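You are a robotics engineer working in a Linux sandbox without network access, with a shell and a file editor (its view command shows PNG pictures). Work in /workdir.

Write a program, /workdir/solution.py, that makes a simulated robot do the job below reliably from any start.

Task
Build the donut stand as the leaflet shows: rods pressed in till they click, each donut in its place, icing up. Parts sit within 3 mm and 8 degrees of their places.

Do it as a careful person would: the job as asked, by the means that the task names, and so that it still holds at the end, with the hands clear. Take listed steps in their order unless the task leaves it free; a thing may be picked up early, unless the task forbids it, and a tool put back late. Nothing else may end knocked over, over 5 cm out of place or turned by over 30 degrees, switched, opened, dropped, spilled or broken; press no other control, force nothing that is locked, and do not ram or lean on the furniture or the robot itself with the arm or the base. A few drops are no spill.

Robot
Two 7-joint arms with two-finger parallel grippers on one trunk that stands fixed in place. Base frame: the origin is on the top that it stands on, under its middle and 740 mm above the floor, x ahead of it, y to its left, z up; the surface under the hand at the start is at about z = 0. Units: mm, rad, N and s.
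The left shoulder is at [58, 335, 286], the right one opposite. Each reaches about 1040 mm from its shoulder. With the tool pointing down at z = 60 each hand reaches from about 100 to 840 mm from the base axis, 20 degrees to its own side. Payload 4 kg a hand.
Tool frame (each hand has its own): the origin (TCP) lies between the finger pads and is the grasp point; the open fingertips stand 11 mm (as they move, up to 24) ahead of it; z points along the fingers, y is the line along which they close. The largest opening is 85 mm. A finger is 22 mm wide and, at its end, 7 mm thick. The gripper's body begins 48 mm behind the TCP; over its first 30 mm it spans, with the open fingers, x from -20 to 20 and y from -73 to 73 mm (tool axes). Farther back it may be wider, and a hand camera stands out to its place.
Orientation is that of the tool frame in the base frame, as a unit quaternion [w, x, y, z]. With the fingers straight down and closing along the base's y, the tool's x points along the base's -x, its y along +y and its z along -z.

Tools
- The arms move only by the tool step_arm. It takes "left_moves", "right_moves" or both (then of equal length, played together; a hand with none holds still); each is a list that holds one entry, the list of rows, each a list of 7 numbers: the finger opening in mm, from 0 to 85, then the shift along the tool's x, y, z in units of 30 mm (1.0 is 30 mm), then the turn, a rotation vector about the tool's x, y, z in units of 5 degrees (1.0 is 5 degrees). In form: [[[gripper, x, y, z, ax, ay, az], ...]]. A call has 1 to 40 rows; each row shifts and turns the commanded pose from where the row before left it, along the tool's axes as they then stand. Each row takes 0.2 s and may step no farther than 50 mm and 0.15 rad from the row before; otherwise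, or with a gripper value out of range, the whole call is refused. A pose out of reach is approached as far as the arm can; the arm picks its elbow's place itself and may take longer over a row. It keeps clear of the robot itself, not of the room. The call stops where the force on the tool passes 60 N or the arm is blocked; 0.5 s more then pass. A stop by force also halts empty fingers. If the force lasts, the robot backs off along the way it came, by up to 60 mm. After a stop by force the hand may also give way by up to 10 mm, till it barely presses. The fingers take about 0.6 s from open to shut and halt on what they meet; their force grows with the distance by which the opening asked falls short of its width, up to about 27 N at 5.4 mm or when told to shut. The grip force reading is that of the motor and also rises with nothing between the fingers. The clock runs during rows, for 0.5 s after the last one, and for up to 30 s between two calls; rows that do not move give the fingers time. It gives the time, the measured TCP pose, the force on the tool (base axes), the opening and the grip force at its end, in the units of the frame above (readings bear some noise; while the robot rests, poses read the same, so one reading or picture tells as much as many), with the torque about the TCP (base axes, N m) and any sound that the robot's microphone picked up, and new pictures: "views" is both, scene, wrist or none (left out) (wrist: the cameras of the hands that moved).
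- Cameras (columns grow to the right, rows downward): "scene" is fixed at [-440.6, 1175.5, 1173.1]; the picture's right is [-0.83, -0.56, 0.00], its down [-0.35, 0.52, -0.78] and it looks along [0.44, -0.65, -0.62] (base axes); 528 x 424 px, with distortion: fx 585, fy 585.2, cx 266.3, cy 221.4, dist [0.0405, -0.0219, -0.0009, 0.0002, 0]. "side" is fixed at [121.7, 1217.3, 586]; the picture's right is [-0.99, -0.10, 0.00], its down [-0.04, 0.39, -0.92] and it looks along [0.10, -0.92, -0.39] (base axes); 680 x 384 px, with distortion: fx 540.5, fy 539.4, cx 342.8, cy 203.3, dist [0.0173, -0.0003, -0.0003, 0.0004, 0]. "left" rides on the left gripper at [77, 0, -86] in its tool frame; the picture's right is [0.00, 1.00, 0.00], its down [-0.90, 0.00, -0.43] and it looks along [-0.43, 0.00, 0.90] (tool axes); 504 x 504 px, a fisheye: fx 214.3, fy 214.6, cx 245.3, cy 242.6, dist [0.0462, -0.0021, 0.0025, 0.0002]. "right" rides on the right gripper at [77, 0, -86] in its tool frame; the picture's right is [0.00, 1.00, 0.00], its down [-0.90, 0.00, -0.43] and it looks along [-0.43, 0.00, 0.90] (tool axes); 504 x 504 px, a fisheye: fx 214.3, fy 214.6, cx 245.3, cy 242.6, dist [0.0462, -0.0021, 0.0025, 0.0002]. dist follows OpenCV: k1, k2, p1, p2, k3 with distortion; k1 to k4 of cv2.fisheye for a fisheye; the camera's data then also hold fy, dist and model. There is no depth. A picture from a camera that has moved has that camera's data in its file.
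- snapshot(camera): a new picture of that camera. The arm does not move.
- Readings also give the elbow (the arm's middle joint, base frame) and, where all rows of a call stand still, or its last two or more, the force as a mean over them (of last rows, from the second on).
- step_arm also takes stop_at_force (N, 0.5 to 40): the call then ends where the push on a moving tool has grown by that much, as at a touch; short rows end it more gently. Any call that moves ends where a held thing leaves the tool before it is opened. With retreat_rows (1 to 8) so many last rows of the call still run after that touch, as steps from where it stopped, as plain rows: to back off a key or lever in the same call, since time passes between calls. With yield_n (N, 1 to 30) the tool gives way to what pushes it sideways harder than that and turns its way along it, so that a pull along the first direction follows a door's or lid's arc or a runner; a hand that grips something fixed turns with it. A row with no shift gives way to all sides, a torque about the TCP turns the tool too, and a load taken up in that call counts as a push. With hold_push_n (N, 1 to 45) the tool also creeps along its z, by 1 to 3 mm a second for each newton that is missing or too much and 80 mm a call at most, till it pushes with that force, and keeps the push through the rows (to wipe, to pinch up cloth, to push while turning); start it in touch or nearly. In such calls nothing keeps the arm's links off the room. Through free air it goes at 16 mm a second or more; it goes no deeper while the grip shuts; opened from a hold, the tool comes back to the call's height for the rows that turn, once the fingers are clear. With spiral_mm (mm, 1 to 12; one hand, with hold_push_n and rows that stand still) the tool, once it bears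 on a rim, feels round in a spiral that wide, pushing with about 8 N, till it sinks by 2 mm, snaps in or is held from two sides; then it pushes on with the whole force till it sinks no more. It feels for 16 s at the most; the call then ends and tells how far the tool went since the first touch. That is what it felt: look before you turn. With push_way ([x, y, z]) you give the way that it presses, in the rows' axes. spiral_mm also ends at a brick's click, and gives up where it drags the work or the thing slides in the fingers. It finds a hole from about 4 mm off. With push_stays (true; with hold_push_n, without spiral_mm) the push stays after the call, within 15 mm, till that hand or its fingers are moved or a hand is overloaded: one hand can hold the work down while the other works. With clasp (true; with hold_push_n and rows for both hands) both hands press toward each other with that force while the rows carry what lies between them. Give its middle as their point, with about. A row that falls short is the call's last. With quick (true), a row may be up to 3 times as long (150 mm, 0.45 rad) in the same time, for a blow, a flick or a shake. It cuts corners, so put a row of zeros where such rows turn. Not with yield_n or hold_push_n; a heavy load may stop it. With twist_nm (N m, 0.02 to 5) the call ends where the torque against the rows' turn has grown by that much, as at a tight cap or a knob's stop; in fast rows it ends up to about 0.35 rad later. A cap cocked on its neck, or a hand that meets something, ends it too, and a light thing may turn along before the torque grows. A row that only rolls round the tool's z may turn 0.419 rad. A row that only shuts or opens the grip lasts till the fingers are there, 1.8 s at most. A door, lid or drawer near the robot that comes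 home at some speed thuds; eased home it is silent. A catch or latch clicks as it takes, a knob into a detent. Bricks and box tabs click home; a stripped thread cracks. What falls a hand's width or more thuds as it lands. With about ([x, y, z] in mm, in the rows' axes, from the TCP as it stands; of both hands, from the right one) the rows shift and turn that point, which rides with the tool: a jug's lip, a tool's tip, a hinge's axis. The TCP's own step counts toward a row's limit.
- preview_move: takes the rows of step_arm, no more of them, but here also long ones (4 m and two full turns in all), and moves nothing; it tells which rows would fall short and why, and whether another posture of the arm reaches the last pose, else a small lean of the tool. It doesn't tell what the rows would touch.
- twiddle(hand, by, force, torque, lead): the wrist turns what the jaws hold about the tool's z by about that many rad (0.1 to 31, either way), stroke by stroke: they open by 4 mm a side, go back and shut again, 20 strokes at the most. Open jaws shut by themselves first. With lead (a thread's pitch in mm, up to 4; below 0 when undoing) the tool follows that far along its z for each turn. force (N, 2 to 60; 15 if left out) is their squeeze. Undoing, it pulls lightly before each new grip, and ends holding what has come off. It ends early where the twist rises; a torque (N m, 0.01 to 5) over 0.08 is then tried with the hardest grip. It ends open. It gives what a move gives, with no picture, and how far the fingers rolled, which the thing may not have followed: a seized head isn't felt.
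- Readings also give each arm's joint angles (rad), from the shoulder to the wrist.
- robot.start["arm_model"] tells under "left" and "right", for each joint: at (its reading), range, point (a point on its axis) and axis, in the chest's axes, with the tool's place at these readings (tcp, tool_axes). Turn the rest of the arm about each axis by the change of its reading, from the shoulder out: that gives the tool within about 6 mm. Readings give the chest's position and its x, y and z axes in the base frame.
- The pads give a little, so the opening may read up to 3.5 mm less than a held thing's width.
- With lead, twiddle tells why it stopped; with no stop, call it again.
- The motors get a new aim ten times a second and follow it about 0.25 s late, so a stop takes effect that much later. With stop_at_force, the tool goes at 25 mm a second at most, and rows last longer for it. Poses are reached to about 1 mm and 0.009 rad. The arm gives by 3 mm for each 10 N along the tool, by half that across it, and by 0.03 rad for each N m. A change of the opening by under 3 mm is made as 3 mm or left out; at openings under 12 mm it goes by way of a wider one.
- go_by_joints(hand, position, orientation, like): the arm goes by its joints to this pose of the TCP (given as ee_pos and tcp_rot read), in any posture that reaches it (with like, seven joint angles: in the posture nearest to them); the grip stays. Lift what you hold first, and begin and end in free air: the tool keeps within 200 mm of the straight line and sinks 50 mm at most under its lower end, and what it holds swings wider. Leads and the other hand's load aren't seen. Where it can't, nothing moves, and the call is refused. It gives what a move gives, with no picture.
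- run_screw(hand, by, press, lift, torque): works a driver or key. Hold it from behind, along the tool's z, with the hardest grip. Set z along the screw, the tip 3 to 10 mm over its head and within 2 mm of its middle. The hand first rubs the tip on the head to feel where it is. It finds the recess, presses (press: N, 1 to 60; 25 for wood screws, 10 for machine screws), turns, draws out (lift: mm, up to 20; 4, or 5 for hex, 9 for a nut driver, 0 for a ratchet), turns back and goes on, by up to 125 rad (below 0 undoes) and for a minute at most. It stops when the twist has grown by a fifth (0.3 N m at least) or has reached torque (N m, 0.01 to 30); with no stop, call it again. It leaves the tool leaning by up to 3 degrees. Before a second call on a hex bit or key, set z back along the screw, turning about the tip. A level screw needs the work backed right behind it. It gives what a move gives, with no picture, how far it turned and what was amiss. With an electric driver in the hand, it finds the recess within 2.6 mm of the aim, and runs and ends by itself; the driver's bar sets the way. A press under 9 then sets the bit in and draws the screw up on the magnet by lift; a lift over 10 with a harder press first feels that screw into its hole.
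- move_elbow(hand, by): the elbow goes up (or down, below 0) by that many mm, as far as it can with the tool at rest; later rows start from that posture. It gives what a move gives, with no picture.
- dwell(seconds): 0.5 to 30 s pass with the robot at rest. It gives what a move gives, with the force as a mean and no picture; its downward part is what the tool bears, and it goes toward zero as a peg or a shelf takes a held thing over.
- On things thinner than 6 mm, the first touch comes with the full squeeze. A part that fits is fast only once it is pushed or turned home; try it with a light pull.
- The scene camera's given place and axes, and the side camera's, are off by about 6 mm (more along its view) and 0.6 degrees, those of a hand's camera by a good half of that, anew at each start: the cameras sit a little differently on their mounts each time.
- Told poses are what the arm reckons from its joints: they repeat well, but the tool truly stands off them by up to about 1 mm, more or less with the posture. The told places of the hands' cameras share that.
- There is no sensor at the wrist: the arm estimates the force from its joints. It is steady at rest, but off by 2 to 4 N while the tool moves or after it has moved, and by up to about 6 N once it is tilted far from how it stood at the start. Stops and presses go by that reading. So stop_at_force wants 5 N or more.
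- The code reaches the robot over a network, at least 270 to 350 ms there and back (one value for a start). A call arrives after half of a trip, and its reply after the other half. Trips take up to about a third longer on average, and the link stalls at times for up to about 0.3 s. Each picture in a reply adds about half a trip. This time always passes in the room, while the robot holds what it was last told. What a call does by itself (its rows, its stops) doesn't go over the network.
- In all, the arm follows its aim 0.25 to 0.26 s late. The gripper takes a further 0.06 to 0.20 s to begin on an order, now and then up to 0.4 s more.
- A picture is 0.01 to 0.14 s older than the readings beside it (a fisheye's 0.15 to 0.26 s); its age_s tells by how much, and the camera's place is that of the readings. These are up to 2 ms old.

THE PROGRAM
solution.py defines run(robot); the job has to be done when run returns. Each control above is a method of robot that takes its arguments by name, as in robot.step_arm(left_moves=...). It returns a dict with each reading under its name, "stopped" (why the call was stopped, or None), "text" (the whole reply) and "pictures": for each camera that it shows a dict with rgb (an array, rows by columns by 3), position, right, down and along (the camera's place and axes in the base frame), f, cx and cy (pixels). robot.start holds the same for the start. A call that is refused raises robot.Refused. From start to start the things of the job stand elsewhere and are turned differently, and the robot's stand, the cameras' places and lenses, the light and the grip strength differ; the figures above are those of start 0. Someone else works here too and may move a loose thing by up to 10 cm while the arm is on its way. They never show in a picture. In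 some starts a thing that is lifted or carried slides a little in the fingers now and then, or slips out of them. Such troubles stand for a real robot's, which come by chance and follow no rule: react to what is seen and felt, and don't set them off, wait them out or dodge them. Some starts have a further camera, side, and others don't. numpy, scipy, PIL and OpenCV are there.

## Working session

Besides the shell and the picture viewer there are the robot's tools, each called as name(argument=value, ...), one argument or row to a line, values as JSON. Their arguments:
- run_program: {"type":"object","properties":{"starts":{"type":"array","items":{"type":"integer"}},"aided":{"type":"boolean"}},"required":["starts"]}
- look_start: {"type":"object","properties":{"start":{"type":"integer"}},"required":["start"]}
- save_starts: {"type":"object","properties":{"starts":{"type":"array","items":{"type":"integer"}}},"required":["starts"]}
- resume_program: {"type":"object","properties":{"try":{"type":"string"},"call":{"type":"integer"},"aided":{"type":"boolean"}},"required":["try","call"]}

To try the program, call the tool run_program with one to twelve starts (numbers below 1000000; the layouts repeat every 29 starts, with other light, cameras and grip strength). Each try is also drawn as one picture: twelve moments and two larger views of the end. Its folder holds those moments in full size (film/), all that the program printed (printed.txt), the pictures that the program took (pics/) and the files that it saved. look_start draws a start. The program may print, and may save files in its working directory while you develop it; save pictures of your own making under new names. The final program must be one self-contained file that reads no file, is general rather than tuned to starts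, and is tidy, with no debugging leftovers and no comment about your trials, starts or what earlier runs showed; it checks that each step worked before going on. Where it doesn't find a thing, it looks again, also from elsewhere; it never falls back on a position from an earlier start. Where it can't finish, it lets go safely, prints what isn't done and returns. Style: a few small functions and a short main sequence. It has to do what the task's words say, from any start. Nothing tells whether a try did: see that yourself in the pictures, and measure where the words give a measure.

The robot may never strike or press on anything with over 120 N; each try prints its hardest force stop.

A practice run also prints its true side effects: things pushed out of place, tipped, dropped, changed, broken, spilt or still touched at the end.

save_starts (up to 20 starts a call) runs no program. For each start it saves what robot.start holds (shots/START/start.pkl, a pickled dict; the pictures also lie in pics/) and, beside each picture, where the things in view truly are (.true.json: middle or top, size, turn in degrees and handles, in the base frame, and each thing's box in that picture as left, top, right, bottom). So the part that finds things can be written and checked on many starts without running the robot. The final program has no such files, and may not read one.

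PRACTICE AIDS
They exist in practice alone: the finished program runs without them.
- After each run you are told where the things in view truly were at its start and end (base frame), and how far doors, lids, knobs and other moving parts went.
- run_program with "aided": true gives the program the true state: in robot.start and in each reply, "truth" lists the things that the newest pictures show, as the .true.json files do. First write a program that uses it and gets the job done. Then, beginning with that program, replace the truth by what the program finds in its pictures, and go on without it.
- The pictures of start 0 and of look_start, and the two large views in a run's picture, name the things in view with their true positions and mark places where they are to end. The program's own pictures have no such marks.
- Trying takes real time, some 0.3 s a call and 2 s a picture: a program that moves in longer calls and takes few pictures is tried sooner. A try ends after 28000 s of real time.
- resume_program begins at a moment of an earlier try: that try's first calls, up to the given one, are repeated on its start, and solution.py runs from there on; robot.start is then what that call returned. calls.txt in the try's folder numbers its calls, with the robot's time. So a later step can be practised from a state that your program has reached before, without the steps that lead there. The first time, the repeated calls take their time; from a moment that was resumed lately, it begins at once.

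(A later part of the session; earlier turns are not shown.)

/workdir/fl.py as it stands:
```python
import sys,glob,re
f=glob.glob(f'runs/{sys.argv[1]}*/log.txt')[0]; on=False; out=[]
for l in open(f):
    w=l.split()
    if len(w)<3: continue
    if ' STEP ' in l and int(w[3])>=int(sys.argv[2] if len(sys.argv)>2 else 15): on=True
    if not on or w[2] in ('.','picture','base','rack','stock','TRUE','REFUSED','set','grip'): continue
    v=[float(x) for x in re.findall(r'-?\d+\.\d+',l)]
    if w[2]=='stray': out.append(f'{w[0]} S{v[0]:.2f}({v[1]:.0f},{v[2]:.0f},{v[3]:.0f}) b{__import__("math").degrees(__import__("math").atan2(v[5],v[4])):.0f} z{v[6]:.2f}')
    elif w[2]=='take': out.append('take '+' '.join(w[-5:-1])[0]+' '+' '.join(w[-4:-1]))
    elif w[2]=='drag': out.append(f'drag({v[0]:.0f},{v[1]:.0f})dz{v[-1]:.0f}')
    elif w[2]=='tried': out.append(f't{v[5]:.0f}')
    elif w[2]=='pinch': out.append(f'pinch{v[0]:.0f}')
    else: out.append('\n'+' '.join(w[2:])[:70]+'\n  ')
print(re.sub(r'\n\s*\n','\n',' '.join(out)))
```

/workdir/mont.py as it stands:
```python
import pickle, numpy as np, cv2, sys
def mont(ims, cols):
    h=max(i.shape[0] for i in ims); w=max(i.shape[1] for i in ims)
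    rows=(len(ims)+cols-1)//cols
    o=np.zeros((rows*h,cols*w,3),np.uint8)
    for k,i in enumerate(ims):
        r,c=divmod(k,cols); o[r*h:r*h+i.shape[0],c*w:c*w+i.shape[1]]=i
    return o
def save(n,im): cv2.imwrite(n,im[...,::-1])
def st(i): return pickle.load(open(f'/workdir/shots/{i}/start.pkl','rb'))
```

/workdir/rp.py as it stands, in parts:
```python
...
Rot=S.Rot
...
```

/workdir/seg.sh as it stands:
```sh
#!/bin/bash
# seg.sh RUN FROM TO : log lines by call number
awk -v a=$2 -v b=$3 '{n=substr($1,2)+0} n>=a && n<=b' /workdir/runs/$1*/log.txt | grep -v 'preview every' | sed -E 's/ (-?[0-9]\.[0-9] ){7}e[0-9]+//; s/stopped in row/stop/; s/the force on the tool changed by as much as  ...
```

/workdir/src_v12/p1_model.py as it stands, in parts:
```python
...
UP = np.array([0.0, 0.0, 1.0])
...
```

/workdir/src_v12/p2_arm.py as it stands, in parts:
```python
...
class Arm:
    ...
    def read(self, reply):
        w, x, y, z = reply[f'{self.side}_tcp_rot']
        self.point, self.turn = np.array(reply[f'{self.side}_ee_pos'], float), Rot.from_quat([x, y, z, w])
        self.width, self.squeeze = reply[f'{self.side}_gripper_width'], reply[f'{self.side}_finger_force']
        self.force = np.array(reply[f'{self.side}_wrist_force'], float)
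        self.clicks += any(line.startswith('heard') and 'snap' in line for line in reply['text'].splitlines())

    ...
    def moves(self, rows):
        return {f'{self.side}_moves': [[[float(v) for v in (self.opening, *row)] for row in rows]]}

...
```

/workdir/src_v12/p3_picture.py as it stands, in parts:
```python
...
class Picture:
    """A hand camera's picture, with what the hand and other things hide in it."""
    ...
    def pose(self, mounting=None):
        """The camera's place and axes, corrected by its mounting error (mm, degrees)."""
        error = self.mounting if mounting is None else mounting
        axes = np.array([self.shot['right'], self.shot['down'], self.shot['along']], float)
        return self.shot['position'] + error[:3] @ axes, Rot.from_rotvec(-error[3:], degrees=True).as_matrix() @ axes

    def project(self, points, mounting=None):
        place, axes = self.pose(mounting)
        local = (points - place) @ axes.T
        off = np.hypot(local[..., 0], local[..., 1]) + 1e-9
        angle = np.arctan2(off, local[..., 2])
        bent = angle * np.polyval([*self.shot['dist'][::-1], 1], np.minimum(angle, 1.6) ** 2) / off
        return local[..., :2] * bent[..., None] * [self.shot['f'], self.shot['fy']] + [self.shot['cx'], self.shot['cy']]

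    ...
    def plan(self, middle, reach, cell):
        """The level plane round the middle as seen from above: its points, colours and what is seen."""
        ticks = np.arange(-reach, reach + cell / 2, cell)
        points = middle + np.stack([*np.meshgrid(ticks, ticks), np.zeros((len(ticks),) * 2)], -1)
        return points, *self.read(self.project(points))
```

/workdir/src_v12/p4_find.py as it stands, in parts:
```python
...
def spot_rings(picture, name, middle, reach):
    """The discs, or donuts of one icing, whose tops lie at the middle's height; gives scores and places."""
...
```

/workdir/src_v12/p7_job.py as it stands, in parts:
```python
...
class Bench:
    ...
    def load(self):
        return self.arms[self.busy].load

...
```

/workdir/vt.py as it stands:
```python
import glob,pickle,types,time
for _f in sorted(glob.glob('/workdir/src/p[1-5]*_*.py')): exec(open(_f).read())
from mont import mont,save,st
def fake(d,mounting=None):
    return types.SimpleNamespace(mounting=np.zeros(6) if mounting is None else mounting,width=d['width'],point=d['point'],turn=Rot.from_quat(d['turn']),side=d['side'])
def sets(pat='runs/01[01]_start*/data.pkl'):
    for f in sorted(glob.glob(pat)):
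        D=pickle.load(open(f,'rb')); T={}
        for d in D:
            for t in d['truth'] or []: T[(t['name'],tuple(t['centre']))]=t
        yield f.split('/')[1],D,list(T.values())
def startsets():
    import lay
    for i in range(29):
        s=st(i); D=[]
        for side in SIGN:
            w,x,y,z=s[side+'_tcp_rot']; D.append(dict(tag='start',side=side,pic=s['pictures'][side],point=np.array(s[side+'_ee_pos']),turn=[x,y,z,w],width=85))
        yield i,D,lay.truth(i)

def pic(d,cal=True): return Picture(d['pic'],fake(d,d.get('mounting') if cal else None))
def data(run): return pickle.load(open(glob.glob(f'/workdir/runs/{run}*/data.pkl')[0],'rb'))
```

```bash
cd /workdir && cat crop.py | head -20; python3 - <<'EOF'
import pickle,numpy as np
from PIL import Image, ImageDraw
import importlib.util,sys
from rp import S
import types
D=pickle.load(open('runs/057_start140/data.pkl','rb'))
sel=[d for d in D if d['n'] in (381,)] 
ims=[]
for d in D:
    if 385<=d['n']<=561:
        T=[(t['name'][:5],t['centre'],t['tilt']) for t in d['truth'] if 'vanilla' in t['name'] and t['centre'][1]>150]
        print(d['n'],d['side'],d['point'].round(),T)
def P(d): return S.Picture(d['pic'],types.SimpleNamespace(point=d['point'],turn=S.Rot.from_quat(d['turn']),width=d['width'],mounting=d['mounting']))
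W=Image.new('RGB',(4*450,450))
for n,k in enumerate((418,451,549,561)):
    d=min(D,key=lambda d:abs(d['n']-k)); p=P(d)
    _,rgb,seen=p.plan(np.array([310,330,20.]),112,0.5)
    im=Image.fromarray(rgb.clip(0,255).astype(np.uint8)); ImageDraw.Draw(im).text((4,4),str(d['n']),fill='red'); W.paste(im,(n*450,0))
W.save('/tmp/a.png')
D=pickle.load(open('runs/057_start144/data.pkl','rb'))
W=Image.new('RGB',(4*450,450))
for n,d in enumerate([D[-4],D[-3],D[-2],D[-1]]):
    im=Image.fromarray(d['pic']['rgb']).crop((102,20,402,320) if n!=0 else (52,52,452,452)).resize((450,450),Image.BICUBIC); ImageDraw.Draw(im).text((4,4),str(d['n']),fill='red'); W.paste(im,(n*450,0))
    print([ (t['centre'],t['size'],t['yaw'],t['tilt'],t['foot_top_z']) for t in d['truth'] if 'sign' in t['name']])
W.save('/tmp/b.png')
EOF
```

```text
# crop.py RUN k1,k2,... [half] [scale] [cols] : crops round a point ahead of the TCP
import sys
from vt import *
from PIL import Image
D=data(sys.argv[1]); ks=[int(k) for k in sys.argv[2].split(',')]
half=int(sys.argv[3]) if len(sys.argv)>3 else 100; sc=float(sys.argv[4]) if len(sys.argv)>4 else 2; cols=int(sys.argv[5]) if len(sys.argv)>5 else 4
ims=[]
for k in ks:
    d=D[k]; p=pic(d); u,v=p.project(d['point']+Rot.from_quat(d['turn']).apply([0,0,50])).astype(int)
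    u=np.clip(u,half,504-half); v=np.clip(v,half,504-half)
    im=(255*(d['pic']['rgb'][v-half:v+half,u-half:u+half]/255.)**0.8).astype(np.uint8)
    im=cv2.resize(im,None,fx=sc,fy=sc,interpolation=cv2.INTER_CUBIC); cv2.putText(im,str(k),(4,18),0,0.6,(255,255,0),2); ims.append(im)
Image.fromarray(mont(ims,min(cols,len(ims)))).save('v/a.png')
387 right [378. 244. 101.] [('vanil', [375.0, 409.0, 18.0], 0), ('vanil', [376.0, 330.0, 18.0], 0), ('vanil', [377.0, 251.0, 18.0], 0)]
392 right [378. 244.  30.] [('vanil', [375.0, 409.0, 18.0], 0), ('vanil', [376.0, 330.0, 18.0], 0), ('vanil', [377.0, 251.0, 18.0], 0)]
409 right [378. 244. 153.] [('vanil', [375.0, 409.0, 18.0], 0), ('vanil', [376.0, 330.0, 18.0], 0), ('vanil', [388.0, 229.0, 20.0], 174)]
413 right [ 330. -620.  331.] [('vanil', [375.0, 409.0, 18.0], 0), ('vanil', [376.0, 330.0, 18.0], 0), ('vanil', [388.0, 229.0, 20.0], 174)]
415 right [ 330. -200.  330.] [('vanil', [375.0, 409.0, 18.0], 0), ('vanil', [376.0, 330.0, 18.0], 0), ('vanil', [388.0, 229.0, 20.0], 174)]
418 left [330. 220. 330.] [('vanil', [375.0, 409.0, 18.0], 0), ('vanil', [376.0, 330.0, 18.0], 0), ('vanil', [388.0, 229.0, 20.0], 174)]
425 right [382. 227. 100.] [('vanil', [375.0, 409.0, 18.0], 0), ('vanil', [376.0, 330.0, 18.0], 0), ('vanil', [388.0, 229.0, 20.0], 174)]
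430 right [382. 224.  29.] [('vanil', [375.0, 409.0, 18.0], 0), ('vanil', [376.0, 330.0, 18.0], 0), ('vanil', [388.0, 229.0, 20.0], 174)]
442 right [382. 228. 245.] [('vanil', [375.0, 409.0, 18.0], 0), ('vanil', [386.0, 357.0, 18.0], 0), ('vanil', [327.0, 346.0, 29.0], 128)]
446 right [ 260. -470.  330.] [('vanil', [375.0, 409.0, 18.0], 0), ('vanil', [386.0, 357.0, 18.0], 0), ('vanil', [327.0, 346.0, 29.0], 128)]
448 right [260. -50. 330.] [('vanil', [375.0, 409.0, 18.0], 0), ('vanil', [386.0, 357.0, 18.0], 0), ('vanil', [327.0, 346.0, 29.0], 128)]
451 left [260. 370. 330.] [('vanil', [375.0, 409.0, 18.0], 0), ('vanil', [386.0, 357.0, 18.0], 0), ('vanil', [327.0, 346.0, 29.0], 128)]
454 right [ 400. -770.  330.] [('vanil', [375.0, 409.0, 18.0], 0), ('vanil', [386.0, 357.0, 18.0], 0), ('vanil', [327.0, 346.0, 29.0], 128)]
456 right [ 400. -350.  330.] [('vanil', [375.0, 409.0, 18.0], 0), ('vanil', [386.0, 357.0, 18.0], 0), ('vanil', [327.0, 346.0, 29.0], 128)]
459 left [400.  70. 330.] [('vanil', [375.0, 409.0, 18.0], 0), ('vanil', [386.0, 357.0, 18.0], 0), ('vanil', [327.0, 346.0, 29.0], 128)]
462 right [ 330. -620.  330.] [('vanil', [375.0, 409.0, 18.0], 0), ('vanil', [386.0, 357.0, 18.0], 0), ('vanil', [327.0, 346.0, 29.0], 128)]
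464 right [ 330. -199.  330.] [('vanil', [375.0, 409.0, 18.0], 0), ('vanil', [386.0, 357.0, 18.0], 0), ('vanil', [327.0, 346.0, 29.0], 128)]
467 left [330. 220. 330.] [('vanil', [375.0, 409.0, 18.0], 0), ('vanil', [386.0, 357.0, 18.0], 0), ('vanil', [327.0, 346.0, 29.0], 128)]
473 left [379. 403. 101.] [('vanil', [375.0, 409.0, 18.0], 0), ('vanil', [386.0, 357.0, 18.0], 0), ('vanil', [327.0, 346.0, 29.0], 128)]
478 left [378. 405.  31.] [('vanil', [375.0, 409.0, 18.0], 0), ('vanil', [386.0, 357.0, 18.0], 0), ('vanil', [327.0, 346.0, 29.0], 128)]
491 left [170. -34. 170.] [('vanil', [386.0, 357.0, 18.0], 0), ('vanil', [326.0, 346.0, 29.0], 128)]
493 left [170. -34. 169.] [('vanil', [386.0, 357.0, 18.0], 0), ('vanil', [326.0, 346.0, 29.0], 128)]
501 left [170. -35. 201.] [('vanil', [386.0, 357.0, 18.0], 0), ('vanil', [326.0, 346.0, 29.0], 128)]
502 left [170. -35. 201.] [('vanil', [386.0, 357.0, 18.0], 0), ('vanil', [326.0, 346.0, 29.0], 128)]
511 right [384. 350. 101.] [('vanil', [386.0, 357.0, 18.0], 0), ('vanil', [326.0, 346.0, 29.0], 128)]
516 right [382. 353.  30.] [('vanil', [386.0, 357.0, 18.0], 0), ('vanil', [326.0, 346.0, 29.0], 128)]
529 right [304.  92. 193.] [('vanil', [327.0, 346.0, 29.0], 128)]
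531 right [304.  92. 194.] [('vanil', [327.0, 346.0, 29.0], 128)]
539 right [301.  94. 202.] [('vanil', [327.0, 346.0, 29.0], 128)]
540 right [301.  94. 202.] [('vanil', [327.0, 346.0, 29.0], 128)]
548 right [296. 326. 101.] [('vanil', [327.0, 346.0, 29.0], 128)]
556 right [ 329. -620.  330.] [('vanil', [325.0, 345.0, 28.0], 134)]
558 right [ 330. -200.  330.] [('vanil', [325.0, 345.0, 28.0], 134)]
561 left [330. 220. 330.] [('vanil', [325.0, 345.0, 28.0], 134)]
[]
[]
[]
[]
```

View /tmp/a.png

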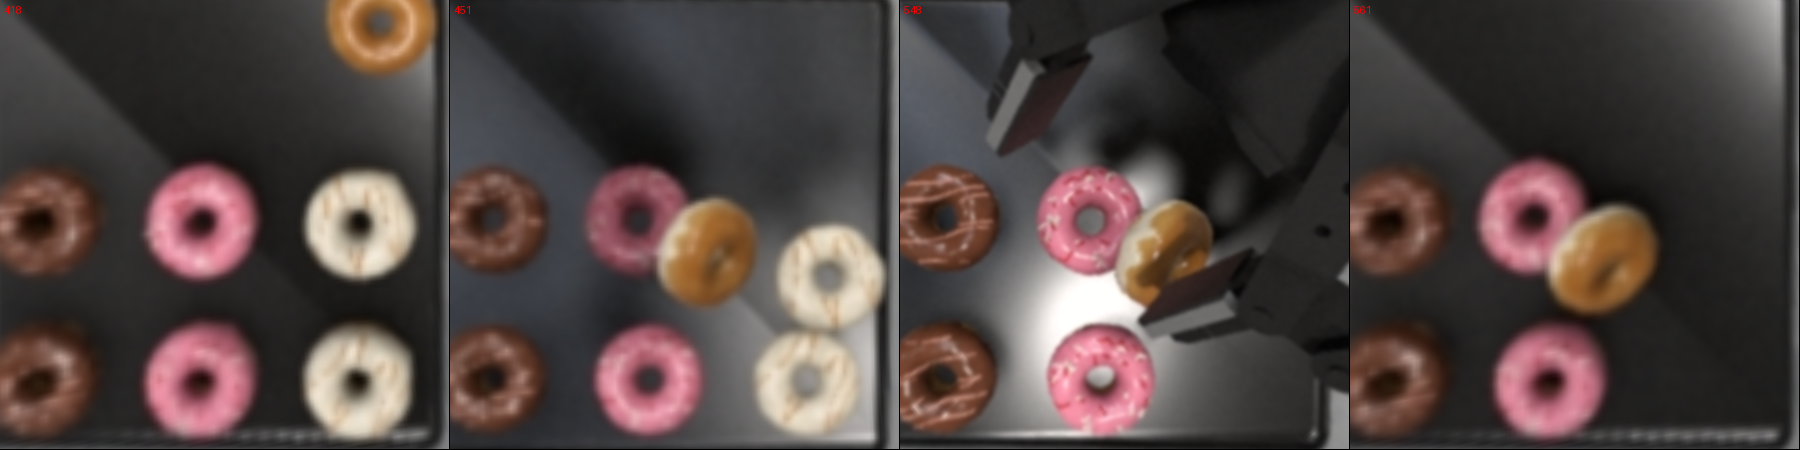

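View /tmp/b.png

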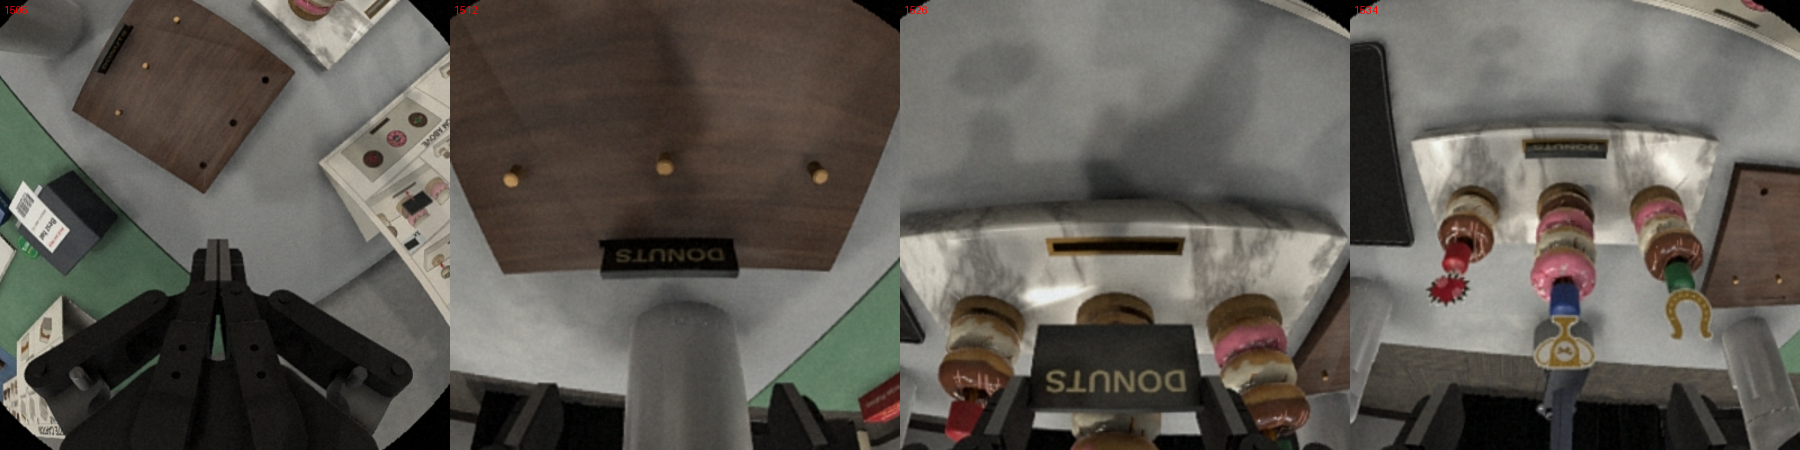

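```bash
cd /workdir && python3 - <<'EOF'
import glob,re
for f in sorted(glob.glob('runs/*/log.txt')):
    if int(f[5:8])<38: continue
    L=open(f).read().split('\n'); step=None; ev=[]; n=0
    for l in L:
        if ' STEP ' in l: step=' '.join(l.split()[4:]); n+=1
        if 'TROUBLE' in l or 'GAVE UP' in l:
            t=l.split(' ',2)[2].replace('TROUBLE ','')
            ev.append((step,t))
    steps=[s for s,t in ev if 'slipped' in t]
    if not steps: continue
    out=[]
    for s in dict.fromkeys(steps):
        out.append(s+': '+','.join(t.replace('it is ','').replace('it ','').replace('the fingers','f')[:9] for q,t in ev if q==s))
    print(f[5:-8],n,' | '.join(out)[:260])
EOF
```

```text
038_start12 19 disc middle: slipped o
038_start20 19 strawberry middle: slipped o
038_start23 15 vanilla left: slipped o | strawberry middle: slipped o,not to be,not to be,not to be,not to be,not to be,not to be,not to be
038_start24 19 chocolate left: slipped o
042_start1 2 strawberry: slipped o
046_start102 19 trophy middle: slipped o
046_start8 19 disc middle: slipped o
048_start106 17 strawberry left: slipped o
050_start115 3 medium rod left: slipped o,slipped o,slipped o,not to be,x,x,x,x,GAVE UP m
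052_start115 3 short rod right: forced dr,slipped o,silent
053_start121 19 long rod middle: slipped o,its place,again its,does not ,does not ,does not ,x,x,x,x,x,GAVE UP l
053_start122 19 disc right: slipped o
054_start121 3 medium rod left: forced dr,the right,again the,slipped o,the right,again the
054_start122 3 short rod right: forced dr,f met som,its end i,again sli
057_start139 19 vanilla left: slipped o | vanilla middle: slipped o
057_start140 11 vanilla right: slipped o,slipped o
057_start141 19 vanilla middle: slipped o
057_start144 19 long rod middle: slipped o,did not c | disc middle: slipped o
```

```bash
cd /workdir && ./seg.sh 057_start138 695 770 130 | grep -v "picture\| go_b" | head -60
```

```text
#695 t1251  . step r 369.7 -246.2 290.5 F 0.4 -0.9 -0.1 w 67.50 0.00 
#695 t1251 stray rose 0.66 [193.86 -209.46 32.52] [0.47 0.86 -0.21] 150.33
#695 t1251 TRUE [([204.0, -192.0, 28.0], 156.0, 101)]
#695 t1251 take rose left -20 0 90 1.51
#697 t1271  . step l 150.2 819.8 349.8 F 0.7 0.2 -0.4 w 0.00 22.80 
#700 t1282  . step l 191.1 -208.7 150.1 F 0.7 0.7 0.3 w 0.00 22.60 
#701 t1285  . step l 191.7 -208.7 84.1 F 0.7 -0.6 0.0 w 0.00 22.80 
#702 t1287  . step l 191.7 -208.9 76.0 F 0.1 -0.5 1.0 w 0.00 22.60 
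#703 t1290  . step l 191.3 -209.3 68.5 F 0.4 1.2 2.5 w 0.00 22.00 stop 11: force
#704 t1291  . step l 191.6 -210.4 68.0 F 0.8 0.5 3.3 w 0.00 22.50 
#705 t1297  . step l 210.2 -121.5 66.9 F 1.6 1.3 0.7 w 0.00 22.70 
#705 t1297 drag [17.56 88.27 0.00] [1.60 1.30 0.70] [19.12 87.36 -3.43]
#706 t1299  . step l 209.6 -121.4 219.2 F -0.3 -0.8 0.5 w 0.00 22.50 
#707 t1300  . step l 209.0 -121.5 289.3 F 0.1 1.3 0.4 w 0.00 22.30 
#711 t1317  . step r 348.1 -81.8 185.3 F 1.2 -1.9 1.4 w 67.50 0.20 
#713 t1319  . step r 221.1 -82.1 185.1 F 1.0 -2.0 -0.3 w 67.50 0.10 
#715 t1322  . step r 221.4 -209.0 185.0 F 0.2 -0.5 0.3 w 67.10 0.10 
#717 t1324  . step r 348.1 -209.2 184.4 F -1.1 -0.7 -0.3 w 67.10 0.00 
#719 t1326  . step r 348.2 -208.9 219.7 F 0.5 -1.3 -0.2 w 67.10 0.00 
#720 t1327  . step r 347.9 -208.4 289.7 F 0.8 -3.0 -0.7 w 67.50 0.00 
#720 t1327 stray rose 0.85 [194.27 -209.28 33.91] [0.44 0.84 -0.30] 150.89
#720 t1327 TRUE [([204.0, -192.0, 28.0], 155.0, 101)]
#720 t1327 take rose left -20 0 90 1.41
#722 t1346  . step l 150.4 819.6 349.0 F 0.3 -0.2 -1.6 w 0.00 22.60 
#725 t1357  . step l 191.8 -208.1 151.3 F 1.3 -0.4 0.7 w 0.00 22.60 
#726 t1361  . step l 191.5 -207.9 85.4 F 0.6 -0.1 0.7 w 0.00 22.40 
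#727 t1363  . step l 191.3 -208.9 77.4 F 0.7 -1.0 1.4 w 0.00 22.30 
#728 t1366  . step l 190.5 -210.7 67.3 F 0.1 -2.6 5.8 w 0.00 22.70 
#729 t1371  . step l 209.4 -120.8 63.8 F 0.3 0.5 1.2 w 0.00 22.80 
#729 t1371 drag [17.56 88.27 0.00] [0.30 0.50 1.20] [17.91 87.88 -7.91]
#730 t1374  . step l 209.5 -120.6 219.2 F 1.7 -0.1 0.4 w 0.00 22.70 
#731 t1375  . step l 209.3 -120.5 289.5 F 1.5 -1.5 -0.1 w 0.00 22.50 
#735 t1391  . step r 348.3 -80.7 185.0 F 0.9 -0.8 0.2 w 67.10 0.10 
#737 t1394  . step r 221.7 -81.5 184.9 F -0.1 -2.0 0.2 w 67.10 0.10 
#739 t1396  . step r 221.5 -208.0 185.1 F -0.1 -0.9 -0.5 w 67.10 0.10 
#741 t1398  . step r 349.9 -208.3 184.8 F 0.6 -0.5 0.2 w 67.10 0.20 
#743 t1400  . step r 349.0 -208.3 220.0 F 0.7 -0.7 -0.2 w 67.50 0.00 
#744 t1401  . step r 348.9 -208.0 290.3 F -0.7 -0.4 -0.1 w 67.50 0.00 
#744 t1401 stray rose 0.90 [194.11 -206.31 35.48] [0.50 0.78 -0.38] 148.94
#744 t1401 TRUE [([204.0, -190.0, 28.0], 154.0, 101)]
#744 t1401 take rose left 0 0 90 0.85
#746 t1421  . step l 149.7 819.6 349.1 F 1.9 0.1 0.0 w 0.00 22.90 
#749 t1431  . step l 206.6 -141.7 133.1 F 0.6 -0.1 0.2 w 0.00 22.80 
#750 t1434  . step l 206.9 -141.2 67.7 F 3.4 0.4 -1.0 w 0.00 22.40 
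#751 t1436  . step l 207.4 -142.0 60.8 F 2.6 1.0 -1.3 w 0.00 23.20 
#752 t1440  . step l 206.8 -141.9 46.0 F 1.5 0.9 -0.8 w 0.00 22.30 
#753 t1443  . step l 198.1 -186.8 45.4 F -0.2 0.9 -0.2 w 0.00 22.20 
#753 t1443 drag [-8.78 -44.14 0.00] [-0.20 0.90 -0.20] [-8.85 -44.95 -8.60]
#754 t1445  . step l 198.2 -185.8 220.7 F 1.6 -0.7 -0.7 w 0.00 22.60 
#755 t1446  . step l 198.2 -186.3 290.4 F 0.5 0.0 -1.8 w 0.00 22.80 
#759 t1464  . step r 375.9 -120.1 184.2 F -0.1 -0.9 0.5 w 67.10 0.10 
#761 t1466  . step r 248.8 -120.3 184.8 F 1.2 -0.6 1.2 w 67.10 0.00 
#763 t1468  . step r 248.5 -248.0 184.9 F -1.0 -0.9 1.2 w 67.50 0.20 
#765 t1470  . step r 376.5 -247.5 184.9 F 0.7 -1.5 -0.7 w 67.50 0.10 
#767 t1472  . step r 376.2 -247.9 219.9 F 0.1 -0.8 -1.2 w 67.10 0.00 
#768 t1473  . step r 376.2 -247.1 289.8 F 0.3 -0.7 -0.2 w 67.50 0.20 
#768 t1473 stray rose 0.69 [192.37 -243.59 33.02] [0.26 0.91 -0.33] -172.59
#768 t1473 TRUE [([199.0, -225.0, 28.0], 164.0, 101)]
#768 t1473 TROUBLE it is not to be seen, or no hand has room at it
#769 t1486  . step r 376.1 -247.1 289.9 F -0.1 -0.5 0.0 w 67.10 0.00 
```

```bash
cd /workdir && grep -n "passe\|60 N\|overload\|blocked" runs/057_start137/log.txt | cut -c1-260 | head; python3 fl.py 057_start137 15; python3 fl.py 057_start139 17; grep -n "STEP 8 " -A26 runs/057_start144/log.txt | grep -v preview | sed -E 's/ (-?[0-9]\.[0-9] ){7}e[0-9]+//' | cut -c1-150 | head -18
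```

```text
1175:#941 t1800  . step r 207.9 -90.6 47.3 F 0.7 -2.5 -2.5 w 0.00 25.10 2.0 0.7 0.8 2.4 -0.1 0.2 1.0 e613 stops so far: 1, the hardest at 80 N | stopped in row 1 (right hand): the force on the tool passed its limit at 80 N (the readings are from after the stop

STEP 15 rose right
   take l 12 23 -12 t-10 take l 0 3 180 pinch2 
STEP 16 horseshoe left
   take l 0 23 180 
FORCED [275.80 -45.10 252.20]
TROUBLE forced drop
   #713 S1.01(206,1,14) b111 z-0.28 take r 0 0 180 drag(-26,132)dz-8 #735 S0.86(181,134,2) b101 z0.22 take r 70 23 0 #774 S0.72(274,364,18) b-43 z-0.09 take l 45 23 0 #813 S0.53(293,343,15) b-27 z1.00 take l 12 23 0 t-13 take l 0 3 0 pinch1 
STEP 17 trophy middle
   take l 0 23 0 t-13 take l 0 3 0 pinch2 
STEP 18 sign slot
   take l 14 6 0 
FORCED [211.00 -143.30 328.10]
TROUBLE forced drop
   #929 S0.60(214,-99,23) b46 z0.21 take r 90 37 0 
TROUBLE the fingers missed it
   #964 S0.78(174,-127,13) b24 z0.19 take r 0 0 90 drag(-37,-25)dz-7 #985 S0.43(147,-144,5) b28 z0.00 take l 90 37 0 #1023 S0.58(332,-318,23) b88 z-0.07 take r 40 72 0 t8 t8 t8 t-8 #1072 S0.36(187,-234,37) b172 z-1.00 take r -20 6 180 
FORCED [198.80 -185.20 328.40]
TROUBLE forced drop
   #1111 S0.59(226,-219,23) b-113 z0.03 take r 110 72 0 #1147 S0.62(333,-321,24) b91 z-0.09 take r 40 72 0 t7 t7 t-9 #1192 S0.39(186,-236,37) b130 z-1.00 take r -20 6 180 t-16 take r 20 72 90 pinch70

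STEP 17 trophy middle
   take l 0 23 180 
FORCED [238.00 -83.00 278.10]
TROUBLE forced drop
   #865 S0.91(134,-207,13) b109 z-0.16 take r 70 23 0 #903 S1.28(267,389,19) b-40 z-0.25 take l 45 23 0 #942 S0.48(280,377,16) b-53 z1.00 take l 12 23 0 t-9 take l 0 3 0 pinch2 
STEP 18 sign slot
   take l 12 72 90 
FORCED [251.50 -97.30 320.40]
TROUBLE forced drop
   #1020 S0.85(337,67,22) b177 z0.08 take l 90 37 0 
TROUBLE the fingers missed it
   #1054 S0.48(363,62,6) b135 z-0.07 take l 0 0 0 drag(-50,-75)dz-8 #1075 S0.71(318,-7,5) b147 z-0.00 take l 90 72 0 #1112 S0.66(369,-292,24) b89 z-0.04 take r 35 72 0 t-8 #1151 S0.31(216,-222,37) b-153 z-1.00 take r -20 6 180 
FORCED [242.00 -116.50 328.40]
TROUBLE forced drop
   #1190 S0.75(290,-50,3) b-162 z0.03 take l 40 72 0 t11 t11 t10 t-6 t-6 t-6 t-6 t-6 t-6 t-5 t-6 t-6 t-5 t-6 t-6 t-6 t-6 #1293 S0.22(218,-217,40) b111 z-1.00 take l 12 72 90 t-16 take l 20 72 90 pinch70
645:#522 t1001 STEP 8 vanilla right
646-#522 t1001 take vanilla left -36 54 80 0.72
647-#523 t1003  . step l 267.7 37.4 246.1 F 1.5 1.7 1.5 w 67.30 0.00 
648-#524 t1007  . go_b l 376.1 342.8 245.6 F -0.6 1.0 -0.8 w 67.30 0.00 
650-#526 t1009  . step l 375.7 342.5 90.9 F 0.6 3.5 0.2 w 67.30 0.00 
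651-#527 t1010  . step l 376.2 342.0 100.9 F -0.5 0.5 0.8 w 67.30 0.10 
652-#528 t1010 picture 69
653-#528 t1010 ring 0.94 [0.00 1.50 0.00] [0.47 1.86 3.71] 0.94
654-#529 t1011  . step l 376.0 342.1 100.7 F -0.6 0.5 0.7 w 67.30 0.10 
655-#530 t1012  . step l 376.4 344.6 85.5 F 2.7 3.5 0.9 w 66.70 0.00 
656-#531 t1013  . step l 376.5 344.3 70.5 F -0.7 2.4 0.7 w 67.30 0.10 
657-#532 t1015  . step l 376.6 344.4 50.9 F -0.3 4.0 0.4 w 67.30 0.00 stopped in row 3 (left hand): the force on the tool changed by as much as was as
658-#532 t1015 TROUBLE the fingers met something
659-#533 t1017  . step l 376.0 344.3 220.3 F -0.5 3.5 0.0 w 67.30 0.10 
660-#534 t1018  . step l 376.0 344.6 290.2 F 0.8 0.5 2.0 w 67.30 0.10 
661-#535 t1025  . go_b l 149.9 820.4 350.0 F 0.4 0.0 -1.5 w 67.30 0.00 
662-#536 t1028  . go_b r 330.1 -619.6 330.3 F 0.7 -0.2 -0.7 w 40.30 0.20 
663-#537 t1028 picture 70
```

```bash
cd /workdir && ./seg.sh 057_start137 929 946 200 | grep -v picture; python3 - <<'EOF'
import pickle,numpy as np,types
from PIL import Image, ImageDraw
from rp import S
def P(d): return S.Picture(d['pic'],types.SimpleNamespace(point=d['point'],turn=S.Rot.from_quat(d['turn']),width=d['width'],mounting=d['mounting']))
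W=Image.new('RGB',(4*450,2*450))
for n,(run,k,c) in enumerate(((137,924,(214,-99)),(137,927,(214,-99)),(139,1015,(337,67)),(139,1018,(337,67)),(141,1001,(445,-25)),(141,1004,(445,-25)),(142,670,(198,50)),(143,684,(223,-229)))):
    D=pickle.load(open(f'runs/057_start{run}/data.pkl','rb'))
    d=min(D,key=lambda d:abs(d['n']-k)); p=P(d)
    u,v=p.project(np.array([*c,25.])).astype(int)
    im=Image.fromarray((255*(d['pic']['rgb']/255.)**0.75).astype(np.uint8)).crop((u-75,v-75,u+75,v+75)).resize((450,450),Image.BICUBIC); ImageDraw.Draw(im).text((4,4),f"{run} {d['n']}",fill='red'); W.paste(im,(n%4*450,n//4*450))
W.save('/tmp/a.png')
EOF
```

```text
#929 t1766  . step r 344.1 -191.4 290.2 F 1.1 -0.7 -2.5 w 37.10 0.10 
#929 t1766 stray sign 0.60 [213.69 -99.34 23.46] [0.68 0.70 0.21] 131.14
#929 t1766 take sign right 90 37 0 3.27
#930 t1779  . step r 344.1 -191.4 290.0 F 1.1 -0.7 -2.6 w 51.10 0.10 
#931 t1786  . go_b r 205.8 -96.2 290.5 F 0.1 -2.8 -1.7 w 51.10 0.10 
#933 t1788  . step r 206.4 -96.8 198.3 F 0.5 -3.0 0.4 w 51.10 0.10 
#934 t1790  . step r 206.0 -96.8 111.7 F -0.2 -2.6 -1.2 w 51.10 0.00 
#935 t1790  . step r 205.8 -96.8 112.1 F -0.7 -2.0 -1.6 w 51.10 0.10 
#936 t1792  . step r 205.7 -96.5 96.3 F 0.9 -3.0 -0.3 w 51.10 0.00 
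#937 t1793  . step r 205.8 -96.4 82.3 F 0.5 -1.7 -1.7 w 51.10 0.10 
#938 t1795  . step r 205.1 -96.9 49.4 F -0.3 -1.8 -2.5 w 51.10 0.10 
#939 t1798  . step r 205.8 -96.5 41.0 F 0.9 -2.0 -1.0 w 51.10 0.20 stop 10: force
#940 t1799  . step r 205.8 -96.3 41.8 F 0.6 -2.6 -2.2 w 51.10 0.10 
#941 t1800  . step r 207.9 -90.6 47.3 F 0.7 -2.5 -2.5 w 0.00 25.10 stops so far: 1, the hardest at 80 N | stop 1: the force on the tool passed its limit at 80 N (the readings are from after the stop)
#942 t1802  . dwel r 207.9 -91.0 47.1 F 0.2 -2.8 -2.5 w 0.00 25.80 stops so far: 1, the hardest at 80 N
#942 t1802 grip 0.00 25.80 [2.10 5.50 4.90]
#943 t1803  . step r 207.9 -91.0 47.1 F 0.2 -2.8 -2.4 w 51.40 0.10 stops so far: 1, the hardest at 80 N
#943 t1803 TROUBLE the fingers missed it
#944 t1805  . step r 207.8 -90.9 219.7 F 1.5 -2.0 -2.6 w 51.40 0.10 stops so far: 1, the hardest at 80 N
#945 t1806  . step r 208.5 -90.6 289.5 F 1.4 -1.8 -2.2 w 51.40 0.10 stops so far: 1, the hardest at 80 N
#946 t1816  . go_b r 260.5 -469.9 330.4 F 0.3 1.2 -1.6 w 51.40 0.10 stops so far: 1, the hardest at 80 N
```

View /tmp/a.png

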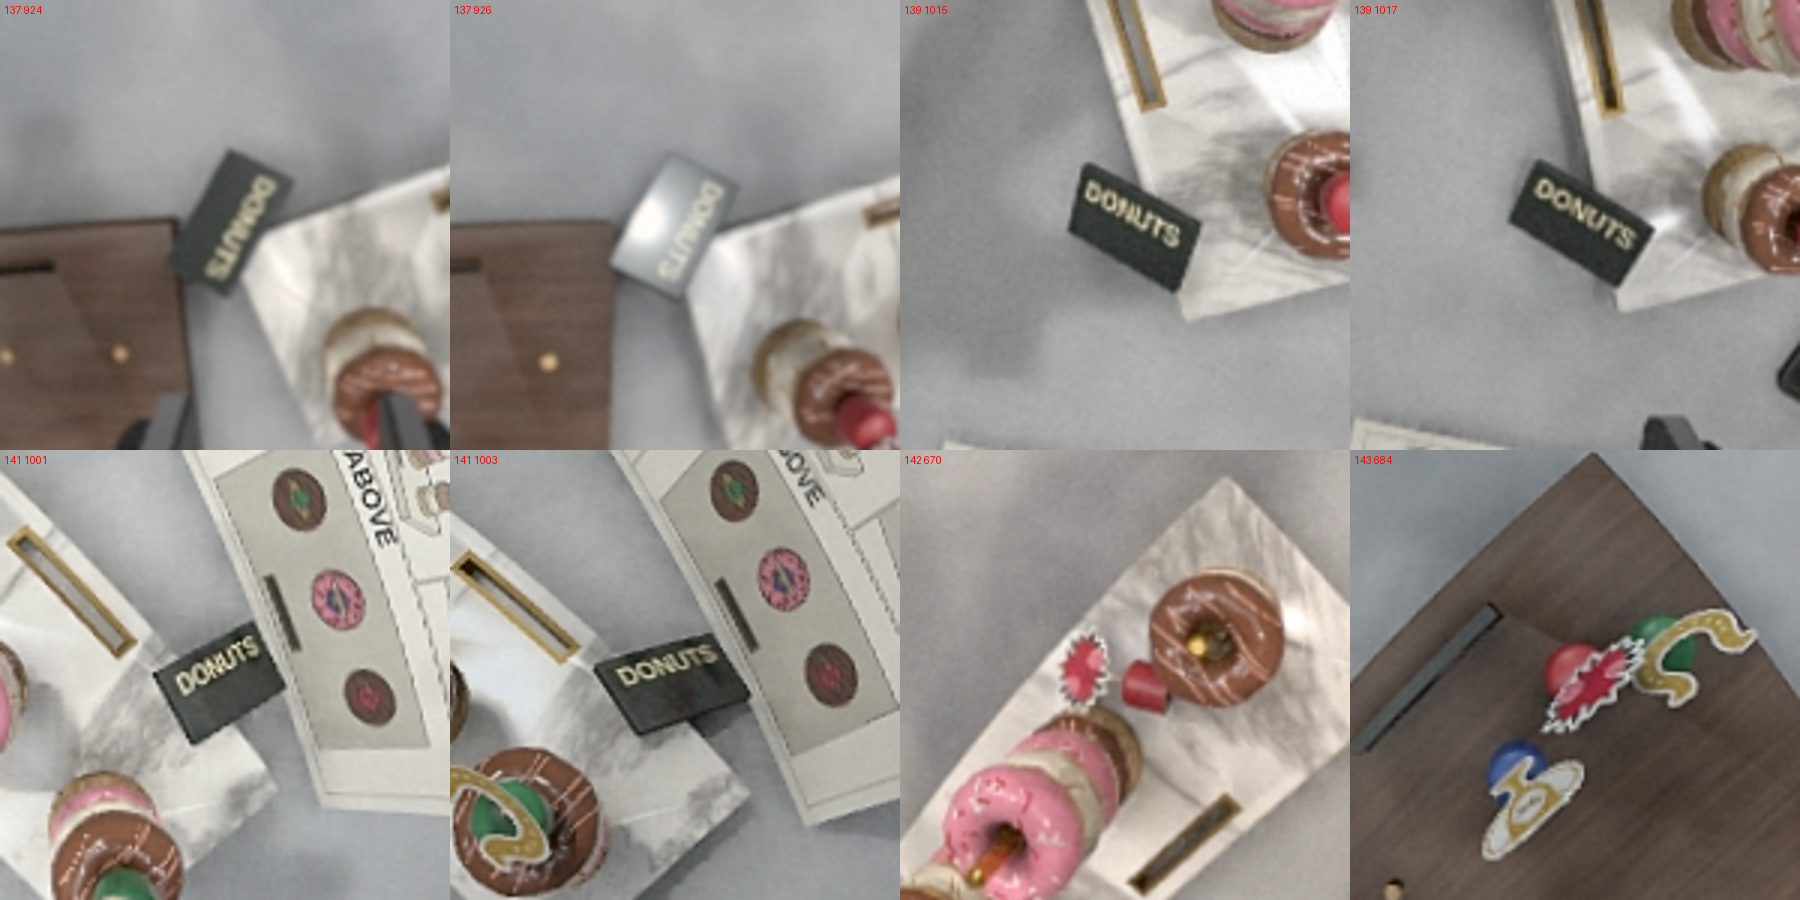

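```bash
cd /workdir && cat vt.py | head -30; python3 - <<'EOF'
import pickle,numpy as np,types
from rp import S
def P(d): return S.Picture(d['pic'],types.SimpleNamespace(point=d['point'],turn=S.Rot.from_quat(d['turn']),width=d['width'],mounting=d['mounting']))
D=pickle.load(open('runs/057_start140/data.pkl','rb'))
for d in D:
    if d['n'] in (451,459,467,473,548,561,570,579):
        p=P(d); out=[]
        for name in ('dough','vanilla','strawberry'):
            f=S.spot_rings(p,name,np.array([327,346,26.]),40)
            out.append([(round(float(s),2),q[:2].round().tolist()) for s,q in f[:1]])
        print(d['n'],out)
# false dough peaks in ordinary overview pictures
import glob
for f in sorted(glob.glob('runs/057*/data.pkl'))[:8]:
    D=pickle.load(open(f,'rb')); o=[]
    for d in D[:3]:
        p=P(d)
        o+=[(round(float(s),2),q[:2].round().tolist()) for s,q in S.spot_rings(p,'dough',np.array([270,p.pose()[0][1],26.]),300)]
    print(f[5:17],sorted(o)[::-1][:8])
EOF
```

```text
import glob,pickle,types,time
for _f in sorted(glob.glob('/workdir/src/p[1-5]*_*.py')): exec(open(_f).read())
from mont import mont,save,st
def fake(d,mounting=None):
    return types.SimpleNamespace(mounting=np.zeros(6) if mounting is None else mounting,width=d['width'],point=d['point'],turn=Rot.from_quat(d['turn']),side=d['side'])
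def sets(pat='runs/01[01]_start*/data.pkl'):
    for f in sorted(glob.glob(pat)):
        D=pickle.load(open(f,'rb')); T={}
        for d in D:
            for t in d['truth'] or []: T[(t['name'],tuple(t['centre']))]=t
        yield f.split('/')[1],D,list(T.values())
def startsets():
    import lay
    for i in range(29):
        s=st(i); D=[]
        for side in SIGN:
            w,x,y,z=s[side+'_tcp_rot']; D.append(dict(tag='start',side=side,pic=s['pictures'][side],point=np.array(s[side+'_ee_pos']),turn=[x,y,z,w],width=85))
        yield i,D,lay.truth(i)

def pic(d,cal=True): return Picture(d['pic'],fake(d,d.get('mounting') if cal else None))
def data(run): return pickle.load(open(glob.glob(f'/workdir/runs/{run}*/data.pkl')[0],'rb'))
451 [[(0.41, [328.0, 346.0])], [], [(0.77, [292.0, 328.0])]]
459 [[(0.35, [330.0, 352.0])], [], [(0.74, [294.0, 326.0])]]
467 [[(0.41, [328.0, 349.0])], [], [(0.72, [292.0, 326.0])]]
473 [[], [], []]
548 [[], [], [(0.85, [292.0, 328.0])]]
561 [[(0.48, [327.0, 350.0])], [], [(0.76, [290.0, 324.0])]]
570 [[(0.61, [328.0, 346.0])], [], [(0.78, [290.0, 325.0])]]
579 [[(0.57, [328.0, 346.0])], [], [(0.8, [290.0, 325.0])]]
057_start137 []
057_start138 []
057_start139 []
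057_start140 [(0.52, [309.0, -166.0])]
057_start141 []
057_start142 []
057_start143 []
057_start144 []
```

```bash
cd /workdir && python3 - <<'EOF'
import glob,re
for f in sorted(glob.glob('runs/*/log.txt')):
    if int(f[5:8])<20: continue
    L=open(f).read().split('\n'); step=None; tg=0; moves=[]
    for i,l in enumerate(L):
        w=l.split()
        if ' STEP ' in l: step=' '.join(w[4:])
        if len(w)>2 and w[2]=='grip': tg=float(w[1][1:]); moves=[]
        if len(w)>7 and w[2]=='.' and w[3] in('step','go_b'): moves.append(f"{w[3][0]}{float(w[7]):.0f}")
        if ('TROUBLE' in l and 'slipped' in l and 'again' not in l): print(f[5:-8],step,f'+{float(w[1][1:])-tg:.0f}s',' '.join(moves[-9:]))
EOF
grep -l "as it was set down" runs/*/printed.txt | head
```

```text
020_start1 vanilla right +1s s58
020_start2 vanilla left +3s s58 s93
020_start8 medium rod left +14s s112 s254 s303 s303 s232 s162
023_start10 chocolate left +8s s58
023_start11 strawberry left +9s s46 s58
023_start11 vanilla middle +7s s58
023_start11 vanilla middle +26s s58 s93 s248 s248 s203
023_start12 medium rod left +9s s112 s254
023_start13 vanilla left +7s s58 s92
023_start13 vanilla left +7s s58 s92
023_start15 strawberry left +9s s58 s93
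023_start15 strawberry middle +25s s128 s248 g248 s202 s224 s223 s211 s172 s142
023_start17 chocolate right +11s s58 s93
028_start11 strawberry middle +7s s52
028_start13 chocolate middle +8s s58
030_start12 long rod middle +11s s138 s280 s330 g356
030_start8 medium rod left +10s s112 s254 s304 s302
036_start12 long rod middle +14s s53 s87 s301 g300
038_start12 disc middle +3s s70 s70
038_start20 strawberry middle +23s s55 s83 s91 s245
038_start23 vanilla left +21s s56 s56 s91
038_start23 strawberry middle +10s s57 s91 s246
038_start24 chocolate left +14s s56 s56 s90
042_start1 strawberry +22s s54 s89 s245 g380 g283
046_start102 trophy middle +4s s73 s128 s138
046_start8 disc middle +3s s70 s70
048_start106 strawberry left +23s s55 s91 s91 s247
050_start115 medium rod left +7s s112 s254 s303 s307
050_start115 medium rod left +1s s70
050_start115 medium rod left +3s s113 s247
052_start115 short rod right +5s s51 s86
053_start121 long rod middle +6s s138 s280 s329 g344
053_start122 disc right +4s s70 s125 s199
054_start121 medium rod left +92s s309 s309 s309 s309 s310 s310 g350 s309 g336
057_start139 vanilla left +27s s56 s56 s91 s246
057_start139 vanilla middle +20s s56 s56 s91
057_start140 vanilla right +9s s56 s91 s153
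057_start140 vanilla right +10s s55 s90 s245
057_start141 vanilla middle +30s s56 s56 s91 s246
057_start144 long rod middle +8s s138 s281 s329 g360
057_start144 disc middle +4s s70 s125 s124
```

```bash
cd /workdir && grep -n "note(" src/p7*.py src/p8*.py | cut -c1-170; grep -n "mishap" src/*.py exp_force.py | cut -c1-170; sed -n '/^def find_rings/,/^def survey/p' src/p7_job.py; sed -n '/^def reach_round/,/^def go_over/p' src/p8_hand.py
```

```text
src/p7_job.py:82:        note(which, frame - old, share)
src/p7_job.py:123:    note('calibrated', side, len(pictures), arm.mounting, bench.base)
src/p7_job.py:164:    note('stock', bench.rack, len(bench.loose) + len(bench.built))
src/p7_job.py:174:        note('survey', base_score, rack_score)
src/p8_hand.py:60:    note('lean', score, top - rod.along(1))
src/p8_hand.py:77:    note('ring', found[0][0], guess.foot - part.foot, pose[[0, 1, 3]] - part.foot, share)
src/p8_hand.py:98:        note('felt', opening, arm.width, felt)
src/p8_hand.py:115:    note('grip', arm.width, arm.squeeze, arm.point - low)
src/p8_hand.py:130:        note('take', part.name, side, grasp.pitch, grasp.width, way.heading, way.cost)
src/p8_hand.py:153:    note('passed', taker.width, taker.squeeze, taker.force, giver.force)
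src/p8_hand.py:175:    note('felt end', (touch - load.foot()) @ out - 24, depth)
src/p8_hand.py:224:    note('touch', load.foot() - spot, load.arm.force)
src/p8_hand.py:234:    note('foot', spin(-heading_of(load.arm.turn)).apply(pose[[0, 1, 3]] - [x, y, z]), share)
src/p8_hand.py:249:        note('tried', offset, spin(-heading_of(arm.facing)).apply(load.foot() - mouth), depth, arm.force)
src/p8_hand.py:274:    note('pressed', arm.point, arm.force)
src/p8_hand.py:283:        note('sighted', (place - load.foot()) @ ahead)
src/p8_hand.py:289:            note('bound', load.foot()[2] - level, arm.force)
src/p8_hand.py:306:    note('pinch', arm.width, arm.squeeze, arm.force)
src/p8_hand.py:319:        note('set', ways[k].heading, costs[k])
src/p7_job.py:9:        self.base = self.rack = self.busy = self.mishap = None
src/p9_main.py:1:# ---------------------------------------------------------------- making mishaps good
src/p9_main.py:32:    bench.mishap = arm.point
src/p9_main.py:113:    spots = [*spot_strays(now, bench.first_pictures, goal.name, bench.mishap)[:3], bench.mishap]
src/p9_main.py:119:        is_stuck = part.lying and turn == 0 and np.linalg.norm(bench.mishap - part.along(0.5)) < 80
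src/p9_main.py:234:    """Looks again after a mishap. A part that has not strayed is sought in the rack, a rod also loose in its bush."""
src/p9_main.py:249:    """Builds one part in; after a mishap it frees the hand, looks again and begins anew."""
def find_rings(bench, pictures, name):
    """The discs or donuts of a kind that are not yet built in, each as seen from nearest above."""
    floor, rise = (RACK_TOP, 11) if name == 'disc' else (TRAY_TOP, 21)
    found = []
    for picture in pictures:
        camera = picture.pose()[0]
        for score, place in spot_rings(picture, name, np.array([270, camera[1], floor + rise]), 300):
            ground = bench.floor(place)
            place = camera + (place - camera) * (ground + rise - camera[2]) / (place[2] - camera[2])
            found += [(score - apart(place, camera) / 1500, place - rise * UP)] if score > 0.47 else []
    parts = []
    for _, foot in sorted(found, key=lambda f: -f[0]):
        if all(apart(foot, part.foot) > 40 for part in parts):
            parts.append(Part(name, foot))
    return parts[:3 - sum(part.name == name for part in bench.built)]


def take_stock(bench, pictures):
    """Finds the loose parts anew; tells whether all are there."""
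    done = [part.name for part in bench.built]
    bench.loose = [bench.in_rack(name) for name, (*_, home) in KIT.items() if home and name not in done]
    for name in ('disc' if done.count('disc') < 3 else 'dough', 'chocolate', 'strawberry', 'vanilla'):
        bench.loose += find_rings(bench, pictures, name)
    note('stock', bench.rack, len(bench.loose) + len(bench.built))
    return len(bench.loose) + len(bench.built) == len(STEPS)


def survey(bench):
def reach_round(arm, part, low, up):
    """Lowers the open fingers round the part; beside one that lies they feel for the ground. Gives their place."""
    arm.move(low + 55 * up)
    arm.move(low + 40 * up)
    if not arm.move(arm.aim + low + 8 * part.lying * up - arm.point, 10, stop_at_force=7):
        raise Trouble('the fingers met something')
    if part.lying and not arm.sink(15):
        low = arm.point + 1.2 * UP
        arm.move(low)
    return low


def shut_gently(arm):
    """Shuts on a donut no farther than it takes to feel it."""
    for opening in (49, 47.5, 46):
        arm.grip(opening + 9, opening + 6, opening + 3, opening)
        felt = np.mean([arm.rest() for _ in range(4)])
        note('felt', opening, arm.width, felt)
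        if felt > 0.7:
            break


def close_on(bench, arm, part, grasp, way):
    """Shuts the fingers on the part and lifts it."""
    (low, turn), up = grasp.pose(part, way.heading), UP if part.lying else part.axis
    arm.face(turn)
    low = reach_round(arm, part, low, up)
    if part.is_ring and apart(measure_ring(bench.look(arm, part), part, 15), part.foot) > 4:
        raise Trouble('it is not between the fingers')
    if part.kind == 'donut':
        shut_gently(arm)
    else:
        arm.grip(0)
        arm.rest()
    note('grip', arm.width, arm.squeeze, arm.point - low)
    if not arm.holds() or not -12 < arm.width - grasp.width < 3:
        arm.grip(grasp.opening)
        raise Trouble('the fingers missed it')
    foot = low - (turn * grasp.turn.inv()).apply(grasp.offset)
    arm.load = Load(arm, part, grasp, way.heading, arm.turn.inv().apply(foot - arm.point) * [1, 0, 1])
    bench.loose.remove(part)
    arm.move(low + 25 * up, 8)
    arm.move(arm.aim + way.clear - way.low - 25 * UP)
    arm.move(way.top)


def go_over(bench, choices):
```

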